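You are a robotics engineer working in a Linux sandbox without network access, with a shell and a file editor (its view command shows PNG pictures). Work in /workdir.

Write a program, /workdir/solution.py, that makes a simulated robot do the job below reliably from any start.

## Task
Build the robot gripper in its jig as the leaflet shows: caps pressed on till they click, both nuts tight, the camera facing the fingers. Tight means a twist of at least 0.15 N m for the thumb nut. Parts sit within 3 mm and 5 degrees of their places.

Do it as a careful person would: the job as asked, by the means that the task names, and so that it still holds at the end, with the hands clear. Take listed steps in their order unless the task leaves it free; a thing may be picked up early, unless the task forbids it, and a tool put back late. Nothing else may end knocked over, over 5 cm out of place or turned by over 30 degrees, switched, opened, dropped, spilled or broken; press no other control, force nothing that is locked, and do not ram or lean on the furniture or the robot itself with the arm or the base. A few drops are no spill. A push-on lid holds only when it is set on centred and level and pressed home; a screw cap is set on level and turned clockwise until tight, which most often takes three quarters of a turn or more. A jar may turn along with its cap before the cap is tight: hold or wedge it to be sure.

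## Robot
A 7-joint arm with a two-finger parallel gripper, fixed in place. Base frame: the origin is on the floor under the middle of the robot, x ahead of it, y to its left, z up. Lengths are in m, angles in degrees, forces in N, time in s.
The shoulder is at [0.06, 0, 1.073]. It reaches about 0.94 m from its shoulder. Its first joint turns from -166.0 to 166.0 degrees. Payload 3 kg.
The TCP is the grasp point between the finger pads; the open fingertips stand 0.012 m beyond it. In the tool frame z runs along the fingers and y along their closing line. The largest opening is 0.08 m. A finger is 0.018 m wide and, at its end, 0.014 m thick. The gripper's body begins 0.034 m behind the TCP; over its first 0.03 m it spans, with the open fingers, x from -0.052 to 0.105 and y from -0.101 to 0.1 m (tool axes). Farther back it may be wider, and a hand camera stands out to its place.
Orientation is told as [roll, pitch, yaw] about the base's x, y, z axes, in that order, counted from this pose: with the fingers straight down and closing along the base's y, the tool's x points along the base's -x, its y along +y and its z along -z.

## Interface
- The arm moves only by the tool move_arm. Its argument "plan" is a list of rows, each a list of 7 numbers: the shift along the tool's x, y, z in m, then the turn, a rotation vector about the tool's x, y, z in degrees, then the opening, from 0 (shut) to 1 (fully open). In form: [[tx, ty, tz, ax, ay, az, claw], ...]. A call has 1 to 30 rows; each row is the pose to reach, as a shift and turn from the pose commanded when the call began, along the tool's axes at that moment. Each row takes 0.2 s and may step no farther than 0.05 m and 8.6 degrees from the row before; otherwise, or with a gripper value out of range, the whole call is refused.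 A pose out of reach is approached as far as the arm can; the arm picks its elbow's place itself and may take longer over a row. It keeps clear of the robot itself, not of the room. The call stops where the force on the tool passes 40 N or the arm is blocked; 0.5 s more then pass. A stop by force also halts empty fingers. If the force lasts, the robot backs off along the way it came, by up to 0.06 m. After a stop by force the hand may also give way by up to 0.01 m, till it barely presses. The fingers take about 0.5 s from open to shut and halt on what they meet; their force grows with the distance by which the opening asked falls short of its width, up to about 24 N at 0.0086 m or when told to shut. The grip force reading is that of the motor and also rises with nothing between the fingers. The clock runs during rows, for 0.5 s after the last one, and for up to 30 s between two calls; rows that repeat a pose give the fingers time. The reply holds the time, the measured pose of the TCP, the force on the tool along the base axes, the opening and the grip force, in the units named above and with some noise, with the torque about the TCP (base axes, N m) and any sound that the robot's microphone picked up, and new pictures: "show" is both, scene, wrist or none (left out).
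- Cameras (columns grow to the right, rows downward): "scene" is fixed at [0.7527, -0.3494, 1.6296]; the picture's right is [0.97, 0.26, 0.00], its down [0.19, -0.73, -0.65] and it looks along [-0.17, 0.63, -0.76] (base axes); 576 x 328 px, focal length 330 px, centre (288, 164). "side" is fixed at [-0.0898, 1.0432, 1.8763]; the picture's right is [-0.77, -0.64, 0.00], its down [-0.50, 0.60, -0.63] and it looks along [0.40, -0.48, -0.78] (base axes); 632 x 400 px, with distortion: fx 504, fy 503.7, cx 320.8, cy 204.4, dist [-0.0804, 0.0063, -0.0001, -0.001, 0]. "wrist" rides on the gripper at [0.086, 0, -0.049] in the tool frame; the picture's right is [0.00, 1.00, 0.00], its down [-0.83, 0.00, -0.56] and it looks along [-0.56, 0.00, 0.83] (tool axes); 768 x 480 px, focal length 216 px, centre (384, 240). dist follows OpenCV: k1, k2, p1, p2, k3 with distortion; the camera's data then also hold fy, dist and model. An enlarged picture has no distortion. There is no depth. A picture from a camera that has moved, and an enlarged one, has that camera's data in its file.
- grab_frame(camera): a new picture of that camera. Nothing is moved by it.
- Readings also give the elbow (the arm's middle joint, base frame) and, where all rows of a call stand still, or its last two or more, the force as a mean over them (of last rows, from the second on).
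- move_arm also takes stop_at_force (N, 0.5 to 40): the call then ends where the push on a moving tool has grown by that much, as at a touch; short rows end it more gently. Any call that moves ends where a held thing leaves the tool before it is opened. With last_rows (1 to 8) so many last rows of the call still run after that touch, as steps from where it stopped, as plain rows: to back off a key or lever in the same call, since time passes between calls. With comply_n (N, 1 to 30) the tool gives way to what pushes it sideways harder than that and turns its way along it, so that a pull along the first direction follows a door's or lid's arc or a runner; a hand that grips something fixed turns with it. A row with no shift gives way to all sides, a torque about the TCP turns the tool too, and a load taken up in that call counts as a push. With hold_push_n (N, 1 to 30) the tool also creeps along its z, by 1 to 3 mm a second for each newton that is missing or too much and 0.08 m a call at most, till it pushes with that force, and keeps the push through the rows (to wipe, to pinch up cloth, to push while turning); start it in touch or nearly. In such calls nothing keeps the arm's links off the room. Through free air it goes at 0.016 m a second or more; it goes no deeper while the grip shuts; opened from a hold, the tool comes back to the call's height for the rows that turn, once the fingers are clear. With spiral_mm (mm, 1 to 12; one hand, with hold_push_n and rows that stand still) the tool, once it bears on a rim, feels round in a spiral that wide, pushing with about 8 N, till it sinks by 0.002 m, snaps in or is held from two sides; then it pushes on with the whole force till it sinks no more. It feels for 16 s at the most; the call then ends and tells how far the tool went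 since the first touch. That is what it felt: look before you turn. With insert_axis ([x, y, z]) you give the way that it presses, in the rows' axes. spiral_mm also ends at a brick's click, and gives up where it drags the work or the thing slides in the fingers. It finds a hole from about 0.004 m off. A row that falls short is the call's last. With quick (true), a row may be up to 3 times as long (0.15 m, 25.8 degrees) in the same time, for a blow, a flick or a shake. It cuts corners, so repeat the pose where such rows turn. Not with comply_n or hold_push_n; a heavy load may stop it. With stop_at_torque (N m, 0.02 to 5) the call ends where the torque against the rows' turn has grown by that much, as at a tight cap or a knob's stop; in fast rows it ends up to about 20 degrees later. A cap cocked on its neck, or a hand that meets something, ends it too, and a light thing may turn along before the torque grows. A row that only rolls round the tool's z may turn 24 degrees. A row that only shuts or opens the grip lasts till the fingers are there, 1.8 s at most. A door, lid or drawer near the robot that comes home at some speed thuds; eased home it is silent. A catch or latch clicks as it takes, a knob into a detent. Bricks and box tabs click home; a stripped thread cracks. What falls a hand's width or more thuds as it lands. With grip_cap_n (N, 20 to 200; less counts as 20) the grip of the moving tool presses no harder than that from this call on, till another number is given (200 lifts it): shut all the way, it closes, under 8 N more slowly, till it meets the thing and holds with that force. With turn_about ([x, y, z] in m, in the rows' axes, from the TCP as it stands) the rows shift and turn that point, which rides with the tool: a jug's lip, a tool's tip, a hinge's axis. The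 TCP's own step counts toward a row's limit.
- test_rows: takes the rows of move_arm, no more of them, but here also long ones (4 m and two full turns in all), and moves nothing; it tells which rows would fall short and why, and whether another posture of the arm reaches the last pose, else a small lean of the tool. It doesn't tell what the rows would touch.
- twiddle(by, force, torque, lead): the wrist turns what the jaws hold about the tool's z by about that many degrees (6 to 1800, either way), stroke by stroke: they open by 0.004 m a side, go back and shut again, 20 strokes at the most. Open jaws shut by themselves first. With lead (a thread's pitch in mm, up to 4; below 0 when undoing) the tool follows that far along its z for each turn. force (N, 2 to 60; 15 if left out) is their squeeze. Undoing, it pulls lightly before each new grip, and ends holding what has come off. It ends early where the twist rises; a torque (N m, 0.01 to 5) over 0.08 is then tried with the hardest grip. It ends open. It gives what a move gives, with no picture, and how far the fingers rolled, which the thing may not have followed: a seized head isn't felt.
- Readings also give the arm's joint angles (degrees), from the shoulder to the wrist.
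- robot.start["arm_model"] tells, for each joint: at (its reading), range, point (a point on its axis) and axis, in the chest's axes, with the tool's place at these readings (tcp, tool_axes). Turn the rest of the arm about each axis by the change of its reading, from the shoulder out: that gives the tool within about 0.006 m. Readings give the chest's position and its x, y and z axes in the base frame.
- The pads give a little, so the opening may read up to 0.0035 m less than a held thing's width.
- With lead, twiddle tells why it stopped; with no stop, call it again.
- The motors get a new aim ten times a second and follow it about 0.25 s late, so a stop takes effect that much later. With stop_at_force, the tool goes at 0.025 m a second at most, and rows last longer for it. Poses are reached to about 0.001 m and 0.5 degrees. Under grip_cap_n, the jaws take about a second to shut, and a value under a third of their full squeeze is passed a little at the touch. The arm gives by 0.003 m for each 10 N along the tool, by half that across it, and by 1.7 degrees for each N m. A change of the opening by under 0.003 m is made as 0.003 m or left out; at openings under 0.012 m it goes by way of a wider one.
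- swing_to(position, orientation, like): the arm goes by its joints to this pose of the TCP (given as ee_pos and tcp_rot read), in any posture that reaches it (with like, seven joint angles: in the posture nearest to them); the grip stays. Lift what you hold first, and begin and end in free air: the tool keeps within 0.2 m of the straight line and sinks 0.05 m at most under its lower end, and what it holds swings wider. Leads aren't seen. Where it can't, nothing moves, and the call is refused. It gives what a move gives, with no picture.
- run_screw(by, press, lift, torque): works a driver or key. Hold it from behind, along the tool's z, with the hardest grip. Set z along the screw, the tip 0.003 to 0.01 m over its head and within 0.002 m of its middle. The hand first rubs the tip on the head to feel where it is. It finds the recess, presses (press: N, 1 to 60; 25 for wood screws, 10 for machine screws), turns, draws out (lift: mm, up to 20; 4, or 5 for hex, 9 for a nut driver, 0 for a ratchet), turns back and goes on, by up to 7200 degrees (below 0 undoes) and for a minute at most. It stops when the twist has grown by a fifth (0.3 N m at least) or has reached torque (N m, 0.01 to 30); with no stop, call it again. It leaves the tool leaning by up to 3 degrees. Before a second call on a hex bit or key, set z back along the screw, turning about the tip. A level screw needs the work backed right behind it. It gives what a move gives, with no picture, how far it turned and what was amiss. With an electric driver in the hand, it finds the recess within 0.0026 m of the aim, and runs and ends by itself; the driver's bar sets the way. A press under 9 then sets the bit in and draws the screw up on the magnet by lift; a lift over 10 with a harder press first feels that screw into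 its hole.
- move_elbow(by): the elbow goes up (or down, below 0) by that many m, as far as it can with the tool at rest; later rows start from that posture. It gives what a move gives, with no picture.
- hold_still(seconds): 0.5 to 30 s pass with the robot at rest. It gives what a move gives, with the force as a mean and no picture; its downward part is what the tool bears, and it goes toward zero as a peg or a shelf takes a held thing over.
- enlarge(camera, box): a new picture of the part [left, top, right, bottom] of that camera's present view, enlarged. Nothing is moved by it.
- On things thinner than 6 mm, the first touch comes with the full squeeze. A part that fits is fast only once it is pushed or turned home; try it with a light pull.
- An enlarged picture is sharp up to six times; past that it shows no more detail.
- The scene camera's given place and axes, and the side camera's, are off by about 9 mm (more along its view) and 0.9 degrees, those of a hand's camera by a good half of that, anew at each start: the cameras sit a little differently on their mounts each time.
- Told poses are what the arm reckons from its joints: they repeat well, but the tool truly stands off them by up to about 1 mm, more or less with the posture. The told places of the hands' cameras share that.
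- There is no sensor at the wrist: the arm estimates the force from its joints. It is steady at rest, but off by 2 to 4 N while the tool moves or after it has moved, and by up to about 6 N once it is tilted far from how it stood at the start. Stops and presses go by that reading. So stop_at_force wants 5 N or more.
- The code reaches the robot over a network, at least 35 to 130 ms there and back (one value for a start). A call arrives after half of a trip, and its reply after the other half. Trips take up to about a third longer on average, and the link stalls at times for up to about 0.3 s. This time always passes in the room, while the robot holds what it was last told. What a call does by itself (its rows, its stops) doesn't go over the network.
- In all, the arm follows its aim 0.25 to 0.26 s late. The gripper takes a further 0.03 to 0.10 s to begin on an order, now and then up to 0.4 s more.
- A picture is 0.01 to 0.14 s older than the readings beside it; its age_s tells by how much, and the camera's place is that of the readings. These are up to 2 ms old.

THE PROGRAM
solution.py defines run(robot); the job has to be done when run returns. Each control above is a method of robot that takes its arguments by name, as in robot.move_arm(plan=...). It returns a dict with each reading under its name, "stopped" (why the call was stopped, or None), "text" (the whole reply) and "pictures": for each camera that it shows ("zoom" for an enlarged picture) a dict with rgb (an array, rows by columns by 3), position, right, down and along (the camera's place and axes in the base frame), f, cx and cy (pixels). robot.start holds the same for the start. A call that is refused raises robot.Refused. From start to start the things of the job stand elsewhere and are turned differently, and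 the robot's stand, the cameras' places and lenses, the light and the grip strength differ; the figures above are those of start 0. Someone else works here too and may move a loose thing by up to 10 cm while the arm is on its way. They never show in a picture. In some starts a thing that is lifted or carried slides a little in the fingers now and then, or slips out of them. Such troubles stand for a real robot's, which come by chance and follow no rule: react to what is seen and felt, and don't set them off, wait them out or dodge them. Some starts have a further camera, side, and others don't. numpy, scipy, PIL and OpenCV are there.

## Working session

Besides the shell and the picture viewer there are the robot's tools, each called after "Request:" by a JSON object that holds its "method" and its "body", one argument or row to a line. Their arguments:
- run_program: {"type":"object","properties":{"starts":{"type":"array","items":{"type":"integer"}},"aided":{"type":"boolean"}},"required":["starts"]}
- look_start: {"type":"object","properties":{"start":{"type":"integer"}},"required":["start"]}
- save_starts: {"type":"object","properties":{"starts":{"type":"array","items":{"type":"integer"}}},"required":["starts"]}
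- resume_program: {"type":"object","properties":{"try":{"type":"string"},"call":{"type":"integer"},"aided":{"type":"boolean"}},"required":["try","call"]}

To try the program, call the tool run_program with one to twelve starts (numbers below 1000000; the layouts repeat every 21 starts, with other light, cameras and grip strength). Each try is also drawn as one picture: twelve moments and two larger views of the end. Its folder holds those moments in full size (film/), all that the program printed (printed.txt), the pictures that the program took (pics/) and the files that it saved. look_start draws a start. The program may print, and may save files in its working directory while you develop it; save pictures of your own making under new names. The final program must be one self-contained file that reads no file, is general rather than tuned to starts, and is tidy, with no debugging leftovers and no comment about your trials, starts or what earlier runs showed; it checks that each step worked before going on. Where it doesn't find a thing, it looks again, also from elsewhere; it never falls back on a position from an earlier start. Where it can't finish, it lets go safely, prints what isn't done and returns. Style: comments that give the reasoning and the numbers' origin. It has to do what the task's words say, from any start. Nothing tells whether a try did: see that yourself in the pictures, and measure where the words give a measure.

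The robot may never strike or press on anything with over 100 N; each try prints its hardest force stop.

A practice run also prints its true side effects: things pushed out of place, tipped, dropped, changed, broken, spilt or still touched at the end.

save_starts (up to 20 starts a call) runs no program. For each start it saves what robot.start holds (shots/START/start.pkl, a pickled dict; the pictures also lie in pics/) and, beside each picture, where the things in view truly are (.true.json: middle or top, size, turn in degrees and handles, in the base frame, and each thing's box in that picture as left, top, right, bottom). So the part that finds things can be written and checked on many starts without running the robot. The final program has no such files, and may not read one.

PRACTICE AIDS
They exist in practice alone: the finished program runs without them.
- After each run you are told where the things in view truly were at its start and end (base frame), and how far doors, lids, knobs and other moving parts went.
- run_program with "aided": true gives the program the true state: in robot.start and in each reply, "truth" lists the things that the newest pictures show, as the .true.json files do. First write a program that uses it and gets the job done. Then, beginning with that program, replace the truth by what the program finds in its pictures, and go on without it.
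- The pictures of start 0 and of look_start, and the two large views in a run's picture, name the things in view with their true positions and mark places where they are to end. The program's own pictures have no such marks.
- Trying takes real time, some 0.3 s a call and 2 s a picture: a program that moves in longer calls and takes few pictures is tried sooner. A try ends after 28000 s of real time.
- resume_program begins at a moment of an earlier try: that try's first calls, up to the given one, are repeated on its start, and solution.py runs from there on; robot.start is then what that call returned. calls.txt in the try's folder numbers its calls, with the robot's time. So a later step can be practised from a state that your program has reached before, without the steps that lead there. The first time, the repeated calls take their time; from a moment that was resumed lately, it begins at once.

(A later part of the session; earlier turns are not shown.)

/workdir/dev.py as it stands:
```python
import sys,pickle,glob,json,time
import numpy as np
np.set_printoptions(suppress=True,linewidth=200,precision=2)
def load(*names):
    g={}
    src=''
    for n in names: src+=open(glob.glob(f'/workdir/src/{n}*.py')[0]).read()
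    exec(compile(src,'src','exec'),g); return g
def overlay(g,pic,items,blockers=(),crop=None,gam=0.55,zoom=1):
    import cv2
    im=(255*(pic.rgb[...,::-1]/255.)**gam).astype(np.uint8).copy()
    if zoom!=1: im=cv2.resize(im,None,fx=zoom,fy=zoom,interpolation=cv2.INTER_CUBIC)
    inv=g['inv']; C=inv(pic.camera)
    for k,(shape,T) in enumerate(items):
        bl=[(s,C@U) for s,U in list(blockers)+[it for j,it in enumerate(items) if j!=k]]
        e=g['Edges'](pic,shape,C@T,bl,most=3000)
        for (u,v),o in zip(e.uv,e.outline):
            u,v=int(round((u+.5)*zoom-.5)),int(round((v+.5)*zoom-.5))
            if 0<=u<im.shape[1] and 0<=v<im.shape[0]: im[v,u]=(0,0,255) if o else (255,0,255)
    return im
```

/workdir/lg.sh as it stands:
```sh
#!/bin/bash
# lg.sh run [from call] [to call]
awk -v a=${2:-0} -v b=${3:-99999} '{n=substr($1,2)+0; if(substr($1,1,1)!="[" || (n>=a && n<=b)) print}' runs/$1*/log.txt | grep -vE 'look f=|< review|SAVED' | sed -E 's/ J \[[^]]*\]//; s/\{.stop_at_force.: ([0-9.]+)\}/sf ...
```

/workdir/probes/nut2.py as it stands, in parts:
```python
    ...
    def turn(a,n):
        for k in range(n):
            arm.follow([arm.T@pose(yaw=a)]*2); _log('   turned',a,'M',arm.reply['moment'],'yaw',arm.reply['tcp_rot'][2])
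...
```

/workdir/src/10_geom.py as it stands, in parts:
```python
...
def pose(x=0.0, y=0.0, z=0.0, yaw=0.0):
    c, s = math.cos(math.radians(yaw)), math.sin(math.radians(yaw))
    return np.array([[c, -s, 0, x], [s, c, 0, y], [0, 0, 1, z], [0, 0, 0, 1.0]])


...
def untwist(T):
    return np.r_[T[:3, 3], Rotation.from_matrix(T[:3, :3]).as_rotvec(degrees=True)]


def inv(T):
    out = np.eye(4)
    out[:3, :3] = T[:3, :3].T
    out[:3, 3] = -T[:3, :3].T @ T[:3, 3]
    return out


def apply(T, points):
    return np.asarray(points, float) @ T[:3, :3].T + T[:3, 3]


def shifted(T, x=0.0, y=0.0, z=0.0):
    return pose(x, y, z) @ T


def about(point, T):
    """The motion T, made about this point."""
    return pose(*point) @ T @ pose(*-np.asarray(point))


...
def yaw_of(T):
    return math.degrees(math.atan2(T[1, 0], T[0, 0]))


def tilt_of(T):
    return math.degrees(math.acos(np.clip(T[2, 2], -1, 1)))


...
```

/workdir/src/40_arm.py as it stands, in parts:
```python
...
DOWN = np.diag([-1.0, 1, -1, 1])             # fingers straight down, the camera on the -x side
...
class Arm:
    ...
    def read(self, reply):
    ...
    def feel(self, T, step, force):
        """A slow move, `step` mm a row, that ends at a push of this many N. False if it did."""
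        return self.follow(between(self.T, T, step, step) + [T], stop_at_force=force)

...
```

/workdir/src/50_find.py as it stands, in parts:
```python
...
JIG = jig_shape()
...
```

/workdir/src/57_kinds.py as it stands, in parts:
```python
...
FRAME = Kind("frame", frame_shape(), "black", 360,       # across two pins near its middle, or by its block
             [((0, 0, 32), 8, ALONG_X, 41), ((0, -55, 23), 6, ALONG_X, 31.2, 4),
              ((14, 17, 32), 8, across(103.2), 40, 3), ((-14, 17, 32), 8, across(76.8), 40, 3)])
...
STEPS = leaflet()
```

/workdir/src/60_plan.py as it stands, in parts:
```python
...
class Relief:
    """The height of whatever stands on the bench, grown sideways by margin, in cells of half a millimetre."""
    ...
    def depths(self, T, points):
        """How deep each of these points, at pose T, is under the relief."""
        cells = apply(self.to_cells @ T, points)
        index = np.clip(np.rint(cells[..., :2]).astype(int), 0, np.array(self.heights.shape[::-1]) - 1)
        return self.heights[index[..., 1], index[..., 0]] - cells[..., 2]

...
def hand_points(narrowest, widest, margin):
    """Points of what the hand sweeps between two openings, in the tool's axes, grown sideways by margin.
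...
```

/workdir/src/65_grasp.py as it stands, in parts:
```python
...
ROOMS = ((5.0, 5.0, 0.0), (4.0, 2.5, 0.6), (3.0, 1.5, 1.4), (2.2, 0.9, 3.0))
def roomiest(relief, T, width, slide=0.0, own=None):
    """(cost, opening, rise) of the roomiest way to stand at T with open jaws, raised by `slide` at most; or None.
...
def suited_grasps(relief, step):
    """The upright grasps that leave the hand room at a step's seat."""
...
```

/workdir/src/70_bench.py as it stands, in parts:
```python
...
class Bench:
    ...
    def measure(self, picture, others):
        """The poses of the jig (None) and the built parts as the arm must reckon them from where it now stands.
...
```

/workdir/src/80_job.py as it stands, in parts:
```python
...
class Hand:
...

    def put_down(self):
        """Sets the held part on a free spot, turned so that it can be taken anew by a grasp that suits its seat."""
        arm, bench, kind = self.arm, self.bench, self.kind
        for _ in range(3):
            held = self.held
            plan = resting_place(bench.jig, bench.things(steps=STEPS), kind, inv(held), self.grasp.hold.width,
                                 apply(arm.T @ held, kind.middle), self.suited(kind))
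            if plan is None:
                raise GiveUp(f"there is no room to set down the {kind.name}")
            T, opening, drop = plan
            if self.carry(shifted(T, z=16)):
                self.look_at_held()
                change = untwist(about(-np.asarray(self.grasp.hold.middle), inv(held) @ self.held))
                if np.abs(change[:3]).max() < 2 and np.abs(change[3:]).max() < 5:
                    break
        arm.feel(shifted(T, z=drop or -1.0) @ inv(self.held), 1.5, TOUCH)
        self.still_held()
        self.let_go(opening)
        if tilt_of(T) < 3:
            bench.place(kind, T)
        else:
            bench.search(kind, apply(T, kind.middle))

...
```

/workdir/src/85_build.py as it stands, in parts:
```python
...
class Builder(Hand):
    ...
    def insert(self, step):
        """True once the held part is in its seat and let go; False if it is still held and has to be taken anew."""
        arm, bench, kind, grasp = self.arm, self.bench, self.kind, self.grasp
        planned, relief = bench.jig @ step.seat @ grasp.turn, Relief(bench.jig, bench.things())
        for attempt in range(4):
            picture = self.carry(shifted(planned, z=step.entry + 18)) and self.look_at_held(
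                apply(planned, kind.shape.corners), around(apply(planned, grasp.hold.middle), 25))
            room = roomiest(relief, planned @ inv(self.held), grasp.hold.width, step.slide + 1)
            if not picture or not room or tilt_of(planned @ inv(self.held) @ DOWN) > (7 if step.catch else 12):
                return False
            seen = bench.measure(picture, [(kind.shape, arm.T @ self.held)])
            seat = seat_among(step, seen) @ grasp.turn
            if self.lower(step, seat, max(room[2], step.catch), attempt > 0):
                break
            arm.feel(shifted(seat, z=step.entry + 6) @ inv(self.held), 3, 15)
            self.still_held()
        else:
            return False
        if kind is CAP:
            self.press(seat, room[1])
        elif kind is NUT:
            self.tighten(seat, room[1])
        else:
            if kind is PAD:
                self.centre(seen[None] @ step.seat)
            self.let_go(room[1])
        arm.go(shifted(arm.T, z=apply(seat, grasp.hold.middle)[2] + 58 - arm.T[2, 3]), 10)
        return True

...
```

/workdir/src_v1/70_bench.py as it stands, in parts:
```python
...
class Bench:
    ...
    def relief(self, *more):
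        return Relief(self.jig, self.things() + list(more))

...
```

```bash
cd /workdir && W=220 ./lg.sh 030_start11 50 76 | grep -avE 'TEXT' | cut -c1-220; for s in 2 5 12 14; do W=220 ./lg.sh 030_start$s 50 200 | grep -aE 'HELD servo|close_on servo|insert servo ->' | head -12 | cut -c1-200; done
```

```text
[50 174] mv 14 t106 [262. 448.9 852.5] [-0.1 0.3 -9.3] F [ 1.6 1.1 -0.5] w50.8 g0 
[51 175] < refit servo 0.78 [-165. -127.3 0. -54.3 0. ] . . -> servo 1.00 [-165.3 -127.3 -0.1 -54.4 0. ]
[51 175] fit sup 0.89 share 0.90 n 632 x [ 0.08 -0.05 -0.09 0. 0. -0.13] err [0.08 0.03 0.12 0. 0. 0.13]
[51 175] fit sup 0.88 share 0.90 n 630 x [-0.21 0.2 -0.09 0. 0. -0.15] err [0.08 0.03 0.12 0. 0. 0.13]
[51 175] < confirm servo 0.78 [-165. -127.3 0. -54.3 0. ] -> servo 1.00 [-165.3 -127.3 -0.1 -54.4 0. ]
[52 177] mv 10 t109 [261.6 448.3 801.6] [ 0.1 -0.2 -9.8] F [-1.4 0.2 -1.3] w50.8 g0 
[53 180] mv 10 sf6 t112 [261.3 448.7 776.9] [ 0.1 -0.1 -9.3] F [-1. 0.5 -0.9] w50.8 g0 
[54 181] < refit servo 1.00 [-165.3 -127.3 -0.1 -54.4 0. ] . . -> servo 1.00 [-165. -127.3 -0.1 -54.1 0. ]
[54 181] fit sup 0.95 share 0.96 n 605 x [ 0.14 -0.15 0.01 0. 0. 0.29] err [0.09 0.03 0.05 0. 0. 0.17]
[55 183] mv 1 t113 [260.9 448.8 777. ] [-0.1 0.2 -9.3] F [-0.1 0.5 1.2] w39.4 g31 
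[55 183] OFF [-0.66 -0.16 0.18] width 39.4
[55 183] < close_on servo 1.00 [-165. -127.3 -0.1 -54.1 0. ] grasp(hold (0, -9.5, 34) w39.6 tool [ 0. -9.5 42.3 90. ] lean 0 open 49.6 cost 4.8 turn 0) -> True
[55 183] < pick servo 0.78 [-165. -127.3 0. -54.3 0. ] -> True
[55 183] > insert servo
[56 188] mv 22 t118 [455.2 386.7 858.5] [-0.4 -0.3 45. ] F [ 0.6 -0.4 -0.6] w39.4 g30 
[57 190] mv 4 t120 [455.1 387.1 852.5] [ 0.4 0.3 45. ] F [ 1.2 0.7 -0.1] w39.4 g30 
[58 192] mv 6 sf6 t122 [455.3 386.5 834.9] [-0.3 0.1 45. ] F [ 2.5 1. -0.6] w39.4 g30 
[59 193] HELD servo (0, -9.5, 34) [-0.97 -0.12 0.06 -0.29 1.12 -0.39]
[59 193] < look_at_held . . -> .
[59 193] fit sup 0.83 share 0.83 n 434 x [-0.83 -0.08 0.02 -0.25 1.04 -0.25] err [0.14 0.06 0.07 0.14 0.15 0.3 ]
[59 193] < insert servo -> False
[59 193] > put_down
[59 194] < resting_place servo -> ([150.3 -29.7 0. 45. 0. ], 49.60, 0.00)
[60 200] mv 22 t127 [548.4 264.7 793.3] [-0.2 -1.3 83.9] F [ 0.4 -1.3 1.5] w39.4 g30 
[61 202] mv 6 t129 [562.3 281.7 793.2] [-0.1 -1. 89.6] F [ 0.7 0.8 -1.3] w39.4 g31 
[62 203] HELD servo (0, -9.5, 34) [ 0.54 0.08 -0.37 0.08 0.35 0.08]
[62 203] < look_at_held -> .
[62 203] fit sup 0.92 share 0.88 n 405 x [ 0.54 0.08 -0.37 0.08 0.35 0.08] err [0.13 0.06 0.07 0.13 0.16 0.32]
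[63 207] mv 13 sf6 t132 [563.1 283. 776.9] [-0.1 -1.5 90. ] F [-0.4 -0.3 0.1] w39.4 g30 STOP stopped in row 13: force 
[64 207] mv 1 t133 [563.1 282.9 776.8] [-0.1 -1.5 90. ] F [-0.2 -0.5 -0.5] w49.3 g0 
[65 209] mv 8 sf15 t135 [562.8 282.9 804.8] [-0.1 -1.5 90. ] F [-0.6 0.1 -2.1] w49.3 g0 
[65 209] < put_down -> None
[65 209] < next_part servo -> servo 1.00 [150.3 -29.7 0. 45. 0. ]
[65 209] > pick servo 1.00 [150.3 -29.7 0. 45. 0. ]
[66 211] mv 9 t138 [562.6 282.9 851.8] [-0.3 0. 90. ] F [-0.7 -1.3 -0.5] w49.3 g0 
[67 213] < refit servo 1.00 [150.3 -29.7 0. 45. 0. ] . . -> servo 1.00 [150.3 -29.2 0.1 45.4 0. ]
[67 213] fit sup 0.92 share 0.91 n 636 x [0.32 0.38 0.09 0. 0. 0.33] err [0.02 0.09 0.11 0. 0. 0.11]
[67 213] fit sup 0.92 share 0.91 n 636 x [-0.03 -0.1 0.09 0. 0. 0.08] err [0.02 0.09 0.11 0. 0. 0.11]
[67 213] < confirm servo 1.00 [150.3 -29.7 0. 45. 0. ] -> servo 1.00 [150.3 -29.2 0.1 45.4 0. ]
[68 215] mv 10 t141 [563.5 283.8 801.2] [ 0.3 -0.1 90.3] F [-1.6 -0.6 0.7] w49.3 g0 
[69 217] mv 10 sf6 t144 [563.4 283.7 778. ] [ 0.3 -0.1 90.3] F [-1. -0.1 -0.7] w49.3 g0 
[70 219] < refit servo 1.00 [150.3 -29.2 0.1 45.4 0. ] . . -> servo 1.00 [150. -29. 0.1 45.2 0. ]
[70 219] fit sup 0.94 share 0.92 n 551 x [-0.06 0.31 0.05 0. 0. -0.14] err [0.02 0.1 0.06 0. 0. 0.17]
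[71 220] mv 1 t146 [563.3 284.2 777.9] [-0.1 0.2 90.4] F [-0.6 1.3 0.5] w39.4 g30 
[71 220] OFF [0.07 0.18 0.86] width 39.4
[71 220] < close_on servo 1.00 [150. -29. 0.1 45.2 0. ] grasp(hold (0, -9.5, 34) w39.6 tool [ 0. -9.5 42.3 90. ] lean 0 open 49.6 cost 4.3 turn 0) -> True
[71 220] < pick servo 1.00 [150.3 -29.7 0. 45. 0. ] -> True
[71 220] > insert servo
[72 226] mv 22 t151 [454.7 385.9 858.3] [ 0. -0.2 45. ] F [ 0.8 0. -1. ] w39.4 g30 
[73 229] mv 5 t152 [455.6 386. 854.1] [ 0. -0.2 45.1] F [ 1.3 -1.9 -1.1] w39.4 g30 
[74 232] mv 6 sf6 t154 [455. 386.9 835.5] [ 0.2 0.3 44.6] F [ 0.1 1.8 -0.9] w39.4 g30 
[75 233] HELD servo (0, -9.5, 34) [-1.01 -0.05 -0.2 -0.55 1.18 -0.15]
[75 233] < look_at_held . . -> .
[75 233] fit sup 0.80 share 0.80 n 424 x [-1.01 -0.05 -0.2 -0.55 1.18 -0.15] err [0.14 0.06 0.08 0.15 0.15 0.3 ]
[75 233] < insert servo -> False
[75 233] > put_down
[75 233] < resting_place servo -> ([150.3 -29.7 0. 45. 0. ], 49.60, 0.00)
[76 239] mv 22 t160 [549. 265.5 795.5] [-0.4 -1.2 84.5] F [ 1.2 -0.2 -0.9] w39.4 g30 
[55 187] < close_on servo 1.00 [-178.7 145.6 0.6 -18.8 0. ] grasp(hold (0, -9.5, 34) w39.6 tool [ 0. -9.5 42.3 90. ] lean 0 open 49.6 cost 4.5 turn 0) -> True
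[59 201] HELD servo (0, -9.5, 34) [-0.6 -0.05 0.14 0.07 0.51 0.09]
[59 201] < insert servo -> False
[62 211] HELD servo (0, -9.5, 34) [ 0.37 0.03 -0.36 -0.03 0.56 -0.06]
[71 229] < close_on servo 1.00 [-150.7 -69.7 -0.3 65.7 0. ] grasp(hold (0, -9.5, 34) w39.6 tool [ 0. -9.5 42.3 90. ] lean 0 open 49.6 cost 4.2 turn 0) -> True
[75 239] HELD servo (0, -9.5, 34) [-0.69 -0.02 0.14 0.11 0.66 0.27]
[75 239] < insert servo -> False
[78 249] HELD servo (0, -9.5, 34) [ 0.35 0. -0.35 0. 0.59 -0.1 ]
[87 267] < close_on servo 1.00 [-149.9 -69.3 -0.2 65.5 0. ] grasp(hold (0, -9.5, 34) w39.6 tool [ 0. -9.5 42.3 90. ] lean 0 open 49.6 cost 4.2 turn 0) -> True
[91 278] HELD servo (0, -9.5, 34) [-0.72 -0.03 0.11 -0.29 0.98 0.33]
[91 278] < insert servo -> False
[94 288] HELD servo (0, -9.5, 34) [ 0.29 0.04 -0.33 -0.07 0.59 -0.05]
[55 183] < close_on servo 1.00 [ -61.8 -132.6 -0.3 -123.9 0. ] grasp(hold (0, 0, 34) w39.6 tool [ 0. 0. 42.3 -90. ] lean 0 open 49.6 cost 0.2 turn None) -> True
[57 190] HELD servo (0, 0, 34) [ 0.02 0.03 -0.12 -0.23 0.68 -0.15]
[67 210] < close_on servo 1.00 [-180.2 -109.5 -0.5 -175.6 0. ] grasp(hold (0, -9.5, 34) w39.6 tool [ 0. -9.5 42.3 90. ] lean 0 open 49.6 cost 5.0 turn 0) -> True
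[71 224] HELD servo (0, -9.5, 34) [-1.02 -0.05 0.06 -0.05 1.48 0.29]
[71 224] < insert servo -> False
[74 235] HELD servo (0, -9.5, 34) [ 0.56 0.05 -0.41 -0.06 0.34 -0.08]
[83 251] < close_on servo 1.00 [149.5 -48.9 -0.5 45.1 0. ] grasp(hold (0, -9.5, 34) w39.6 tool [ 0. -9.5 42.3 90. ] lean 0 open 49.6 cost 4.3 turn 0) -> True
[87 262] HELD servo (0, -9.5, 34) [-0.45 -0.01 0.22 -0.01 0.54 0.12]
[87 262] < insert servo -> False
[90 271] HELD servo (0, -9.5, 34) [ 0.18 0.01 -0.39 -0.03 0.95 -0.04]
[99 287] < close_on servo 1.00 [149.7 -48.8 -0.6 45.5 0. ] grasp(hold (0, -9.5, 34) w39.6 tool [ 0. -9.5 42.3 90. ] lean 0 open 49.6 cost 4.3 turn 0) -> True
[103 298] HELD servo (0, -9.5, 34) [-0.55 -0.01 0. 0.13 0.96 -0.11]
[82 254] < close_on servo 1.00 [-287.5 -128.8 -0.4 -140.4 0. ] grasp(hold (0, -9.5, 34) w39.6 tool [ 0. -9.5 42.3 -90. ] lean 0 open 49.6 cost 5.0 turn 0) -> True
[86 267] HELD servo (0, -9.5, 34) [-0.17 0.05 0.1 -0.29 -0.14 -0.23]
[86 267] < insert servo -> False
[89 277] HELD servo (0, -9.5, 34) [ 0.15 -0.03 0.01 -0.01 0.63 0.18]
[99 299] < close_on servo 1.00 [-179.6 -129.5 -0.2 5. 0. ] grasp(hold (0, -9.5, 34) w39.6 tool [ 0. -9.5 42.3 90. ] lean 0 open 49.6 cost 4.4 turn 0) -> True
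[103 311] HELD servo (0, -9.5, 34) [ 0.29 0.04 -0.51 0.82 -1.02 0.33]
[103 311] < insert servo -> False
[106 322] HELD servo (0, -9.5, 34) [-0.57 -0.07 -0.42 -0.42 2.31 -0.42]
[115 340] < close_on servo 1.00 [-180.3 -128.8 -0.3 5.6 0. ] grasp(hold (0, -9.5, 34) w39.6 tool [ 0. -9.5 42.3 90. ] lean 0 open 49.6 cost 4.4 turn 0) -> True
[119 351] HELD servo (0, -9.5, 34) [-0.55 -0. -0.05 -0.14 0.81 0.14]
[126 367] < insert servo -> True
[55 183] < close_on servo 1.00 [-332.7 37.3 -1.3 -31. 0. ] grasp(hold (0, -9.5, 34) w39.6 tool [ 0. -9.5 42.3 90. ] lean 0 open 49.6 cost 4.6 turn 0) -> True
[59 197] HELD servo (0, -9.5, 34) [-0.98 -0.19 -0.01 -0.08 1.35 -0.05]
[59 197] < insert servo -> False
[62 207] HELD servo (0, -9.5, 34) [ 0.7 0.14 -0.29 0.02 -0.19 0.11]
[71 224] < close_on servo 1.00 [-179.3 -29.2 -0.9 45.4 0. ] grasp(hold (0, -9.5, 34) w39.6 tool [ 0. -9.5 42.3 90. ] lean 0 open 49.6 cost 4.1 turn 0) -> True
[75 237] HELD servo (0, -9.5, 34) [-1.18 -0.19 0.09 -0.18 1.84 0.02]
[81 252] < insert servo -> True
```

```bash
cd /workdir && grep -n "def frame_shape" -A12 src/20_shapes.py; sed -n 1,8p src/20_shapes.py; cat > t20.py <<'E'
from dev import *
g=load('00','10','20','30','40','50','55','57','60','65','70'); globals().update({k:v for k,v in g.items() if not k.startswith('__')})
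jig=pose(450,400,735,-45)
step=STEPS[1]; relief=Relief(jig,[(JIG,jig),(FRAME.shape,jig@STEPS[0].seat)])
for gr in suited_grasps(relief,step):
    print(gr.hold.middle, gr.tool[:3,3], yaw_of(gr.tool@DOWN), gr.cost)
    for off in (-11,-10.5,-10,-9.5,-9,-8.5,-8,-7):
        T=jig@step.seat@gr.turn@shifted(gr.tool,0,off+9.5,0)
        out=[]
        for gap,margin,cost in ROOMS+((2.2,0.0,0),):
            pts=hand_points(39.6+2.4,39.6+2*gap,margin); d=relief.depths(T,pts); k=d.argmax()
            out.append('%.1f@%s'%(d[k],apply(inv(jig)@T,pts[k]).round(0)))
        print('  ',off,*out)
E
python t20.py
```

```text
37:def frame_shape():
38-    solids = [("black", prism(plate_outline(-60), 0, 8)), ("black", box(-15.6, 15.6, -59.4, -50.75, 8, 29.6)),
39-              ("steel", lying_rod(12.1, -73.9, -59.4, 16.3)), ("steel", lying_rod(15.95, -81.6, -73.9, 16.3))]
40-    for side in (-1, 1):
41-        for x, y in (GEAR_PIVOT, GUIDE_PIVOT):
42-            solids += [("black", rod(side * x, y, 6.95, 8, 21.4)), ("steel", pin(side * x, y, 3, 21.4, 49, 2.2, 1.15))]
43-        x, y = STUD
44-        solids += [("steel", rod(side * x, y, 4.95, 8, 42)), ("steel", pin(side * x, y, 2.45, 42, 59, 1.4, 1))]
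45-    holes = [level(ring(x, y, 3.4, 8, 22.5), 8) for x, y in JIG_PINS]
46-    return Shape(solids, holes + [level(rect(-12.4, 28.4, -40.4, -19.6), 8)])
47-
48-
49-def servo_shape():
# ---------------------------------------------------------------- the kit
# All sizes were measured from close pictures of the parts. The jig's axes: origin on the table between the two
# gear pivots, y toward the fingertips, x toward the orange side. A part's origin lies in its underside.

LINK = 55.0                                  # from a link's pivot to its pin
LINK_ANGLE = 50.0                            # the angle at which the jig's cradles hold the right-hand links
GEAR_PIVOT, GUIDE_PIVOT = (18.0, 0.0), (10.0, 34.0)
STUD = (42.5, -22.0)
(0, -9.5, 34) [ 0.  -9.5 42.3] -90.0 4.900683521030154
   -11 30.4@[ 41. -27.  43.] 18.0@[-13. -52.  43.] 18.0@[-13. -51.  43.] 18.0@[-13. -51.  43.] 3.0@[-13. -50.  58.]
   -10.5 30.4@[ 41. -27.  43.] 18.0@[-13. -52.  43.] 18.0@[-13. -51.  43.] 15.0@[-13. -50.  46.] 2.9@[-44. -23.  88.]
   -10 30.4@[ 41. -26.  43.] 18.0@[-13. -51.  43.] 18.0@[-13. -50.  43.] 3.0@[-13. -50.  58.] 2.9@[-44. -22.  88.]
   -9.5 30.4@[ 41. -26.  43.] 18.0@[-13. -51.  43.] 3.0@[-13. -50.  58.] 2.9@[-44. -21.  88.] 2.9@[-44. -22.  88.]
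   -9 32.4@[ 43. -25.  58.] 18.0@[-13. -50.  43.] 2.9@[-41. -23.  88.] 2.9@[-44. -20.  88.] 2.9@[-44. -21.  88.]
   -8.5 47.4@[ 43. -25.  43.] 30.4@[ 41. -27.  43.] 6.4@[ 43. -27.  67.] 2.9@[-44. -23.  88.] 2.9@[-44. -21.  88.]
   -8 47.4@[ 43. -24.  43.] 30.4@[ 41. -27.  43.] 15.4@[ 42. -27.  58.] 3.4@[ 43. -27.  70.] 2.9@[-44. -24.  88.]
   -7 47.4@[ 41. -23.  43.] 30.4@[ 39. -26.  43.] 30.4@[ 40. -27.  43.] 27.4@[ 41. -27.  46.] 6.4@[ 43. -27.  67.]
(0, -9.5, 34) [ 0.  -9.5 42.3] 90.0 4.099316478969846
   -11 30.4@[ 41. -27.  43.] 18.0@[-13. -52.  43.] 18.0@[-13. -51.  43.] 18.0@[-13. -51.  43.] 3.0@[-13. -50.  58.]
   -10.5 30.4@[ 41. -27.  43.] 18.0@[-13. -52.  43.] 18.0@[-13. -51.  43.] 15.0@[-13. -50.  46.] 2.9@[ 44. -23.  88.]
   -10 30.4@[ 41. -26.  43.] 18.0@[-13. -51.  43.] 18.0@[-13. -50.  43.] 3.0@[-13. -50.  58.] 2.9@[ 44. -22.  88.]
   -9.5 30.4@[ 41. -26.  43.] 18.0@[-13. -51.  43.] 3.0@[-13. -50.  58.] 2.9@[ 44. -21.  88.] 2.9@[ 44. -22.  88.]
   -9 32.4@[ 43. -25.  58.] 18.0@[-13. -50.  43.] 2.9@[ 44. -23.  88.] 2.9@[ 44. -20.  88.] 2.9@[ 44. -21.  88.]
   -8.5 47.4@[ 43. -25.  43.] 30.4@[ 41. -27.  43.] 6.4@[ 43. -27.  67.] 2.9@[ 44. -23.  88.] 2.9@[ 44. -21.  88.]
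   -8 47.4@[ 43. -24.  43.] 30.4@[ 41. -27.  43.] 15.4@[ 42. -27.  58.] 3.4@[ 43. -27.  70.] 2.9@[ 44. -20.  88.]
   -7 47.4@[ 41. -23.  43.] 30.4@[ 39. -26.  43.] 30.4@[ 40. -27.  43.] 27.4@[ 41. -27.  46.] 6.4@[ 43. -27.  67.]
```

```bash
cd /workdir && cp -r src src_030 && python - <<'E'
import re
p='src/85_build.py'; s=open(p).read()
old=s[s.index("            room = roomiest(relief, planned @ inv(self.held)"):s.index("            seen = bench.measure(picture, [(kind.shape, arm.T @ self.held)])")]
new='''            tool = inv(self.held) if self.slid(inv(grasp.tool)) else grasp.tool
            room = roomiest(relief, planned @ tool, grasp.hold.width, step.slide + 1)
            if not picture or not room or tilt_of(planned @ tool @ DOWN) > (7 if step.catch else 12):
                return False
'''
s=s.replace(old,new); open(p,'w').write(s)
p='src/80_job.py'; s=open(p).read()
old=s[s.index("                change = untwist(about(-np.asarray"):s.index("        arm.feel(shifted(T, z=drop or -1.0)")]
s=s.replace(old,'''                if not self.slid(held):
                    break
''')
s=s.replace('''    def put_down(self):''','''    def slid(self, held):
        """Is the part's pose in the jaws farther from this one than seeing and gripping can account for?"""
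        change = np.abs(untwist(about(-np.asarray(self.grasp.hold.middle), inv(held) @ self.held)))
        return change[:3].max() > 2 or change[3:5].max() > 4

    def put_down(self):''')
open(p,'w').write(s)
E
grep -n "def about" -A6 src/10_geom.py; grep -n "def untwist" -A5 src/10_geom.py; grep -n "def lean_of" -A8 src/10_geom.py; grep -n "class Shape" -A75 src/1*.py | sed -n 1,90p
```

```text
36:def about(point, T):
37-    """The motion T, made about this point."""
38-    return pose(*point) @ T @ pose(*-np.asarray(point))
39-
40-
41-def wrap(angle, period=360.0):
42-    return (angle + period / 2) % period - period / 2
17:def untwist(T):
18-    return np.r_[T[:3, 3], Rotation.from_matrix(T[:3, :3]).as_rotvec(degrees=True)]
19-
20-
21-def inv(T):
22-    out = np.eye(4)
53:def lean_of(T):
54-    """The level rotation vector that takes the vertical to the z axis of T."""
55-    axis = np.cross([0, 0, 1], T[:3, 2])
56-    return axis / max(np.linalg.norm(axis), 1e-9) * tilt_of(T)
57-
58-
59-def heading(angle):
60-    return np.array([math.cos(math.radians(angle)), math.sin(math.radians(angle))])
61-
117:class Shape:
118-    """Solids and rims, with their edges cut into samples that can be looked for in a picture."""
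119-
120-    def __init__(self, solids, rims=()):
121-        self.colours = [colour for colour, _ in solids]
122-        self.solids = [np.asarray(points, float) for _, points in solids]
123-        self.corners = np.concatenate(self.solids + list(rims))
124-        self.centres = np.array([(s.min(0) + s.max(0)) / 2 for s in self.solids])
125-        self.radii = np.array([np.linalg.norm(s - c, axis=1).max() for s, c in zip(self.solids, self.centres)])
126-        self.planes, edges, first = [], [], 0
127-        for k, points in enumerate(self.solids):
128-            hull = ConvexHull(points)
129-            self.planes.append(np.unique(hull.equations.round(5), axis=0))
130-            normals = hull.equations[:, :3]
131-            for i, neighbours in enumerate(hull.neighbors):
132-                for corner, j in enumerate(neighbours):
133-                    if j > i and normals[i] @ normals[j] < 0.9999:
134-                        a, b = np.delete(hull.simplices[i], corner) + first
135-                        edges.append((a, b, k, normals[i], normals[j]))
136-            first += len(points)
137-        for rim in rims:
138-            for i, p in enumerate(rim):
139-                j = (i + 1) % len(rim)
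140-                inward = np.cross([0, 0, 1], rim[j] - p)
141-                face = np.array([0, 0, 1.0 if p[2] > 0 else -1.0])
142-                edges.append((first + i, first + j, -1, face, inward / np.linalg.norm(inward)))
143-            first += len(rim)
144-        self._sample(*(np.array(column) for column in zip(*edges)))
145-
146-    def _sample(self, a, b, owner, n1, n2):
147-        length = np.linalg.norm(self.corners[b] - self.corners[a], axis=1)
148-        step = np.clip(np.ptp(self.corners, axis=0).max() / 90, 0.5, 1.5)
149-        count = np.maximum(1, np.round(length / step)).astype(int)
150-        e = np.repeat(np.arange(len(a)), count)
151-        t = (np.concatenate([np.arange(n) for n in count]) + 0.5) / count[e]
152-        a, b, owner, n1, n2 = a[e], b[e], owner[e], n1[e], n2[e]
153-        along = self.corners[b] - self.corners[a]
154-        points = self.corners[a] + along * t[:, None]
155-        # Where two solids join flush, or one is sunk in the other, there is no edge to be seen.
156-        cos = (n1 * n2).sum(1, keepdims=True)
157-        sin = np.sqrt(np.maximum(1 - cos ** 2, 1e-6))
158-        covered1 = self.contains(points + 0.1 * n1 - 0.1 * (n2 - cos * n1) / sin)
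159-        covered2 = self.contains(points + 0.1 * n2 - 0.1 * (n1 - cos * n2) / sin)
160-        crease = (covered1 ^ covered2) & self.contains(points + 0.1 * (n1 + n2))
161-        keep = (owner < 0) | ~(covered1 | covered2) | crease
162-        self.ends, self.share, self.owner = np.c_[a, b][keep], t[keep], owner[keep]
163-        self.points, self.tangents = points[keep], (along / length[e, None])[keep]
164-        self.n1, self.n2, self.crease = n1[keep], n2[keep], crease[keep]
165-        self.sharp = cos[keep, 0] < 0.8      # flatter edges belong to a round face and show only in outline
166-
167-    def contains(self, points, margin=0.0):
168-        inside = np.zeros(len(points), bool)
169-        for planes, centre, radius in zip(self.planes, self.centres, self.radii):
170-            near = np.flatnonzero(((points - centre) ** 2).sum(1) < (radius + margin) ** 2)
171-            inside[near] |= (points[near] @ planes[:, :3].T + planes[:, 3]).max(1) < margin
172-        return inside
173-
174-    def hides(self, eye, points, margin):
175-        """Which points does this shape, grown by margin, hide from the eye?"""
176-        rays = points - eye
177-        reach = np.linalg.norm(rays, axis=1)
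178-        rays = rays / reach[:, None]
179-        offsets = self.centres - eye
180-        near = (offsets ** 2).sum(1) - (rays @ offsets.T) ** 2 < (self.radii + abs(margin)) ** 2
181-        hidden = np.zeros(len(points), bool)
182-        for k in np.flatnonzero(near.any(0)):
183-            if self.colours[k] == "clear":
184-                continue
185-            i = np.flatnonzero(near[:, k] & ~hidden)
186-            planes = self.planes[k]
187-            slope = rays[i] @ planes[:, :3].T
188-            cut = (margin - planes[:, :3] @ eye - planes[:, 3]) / np.where(np.abs(slope) < 1e-9, 1e-9, slope)
189-            enter = np.where(slope <= -1e-9, cut, 0).max(1)
190-            leave = np.where(slope > -1e-9, cut, np.inf).min(1)
191-            hidden[i] = (enter < leave) & (enter < reach[i] - 0.3 - 3 * max(margin, 0))
192-        return hidden
```

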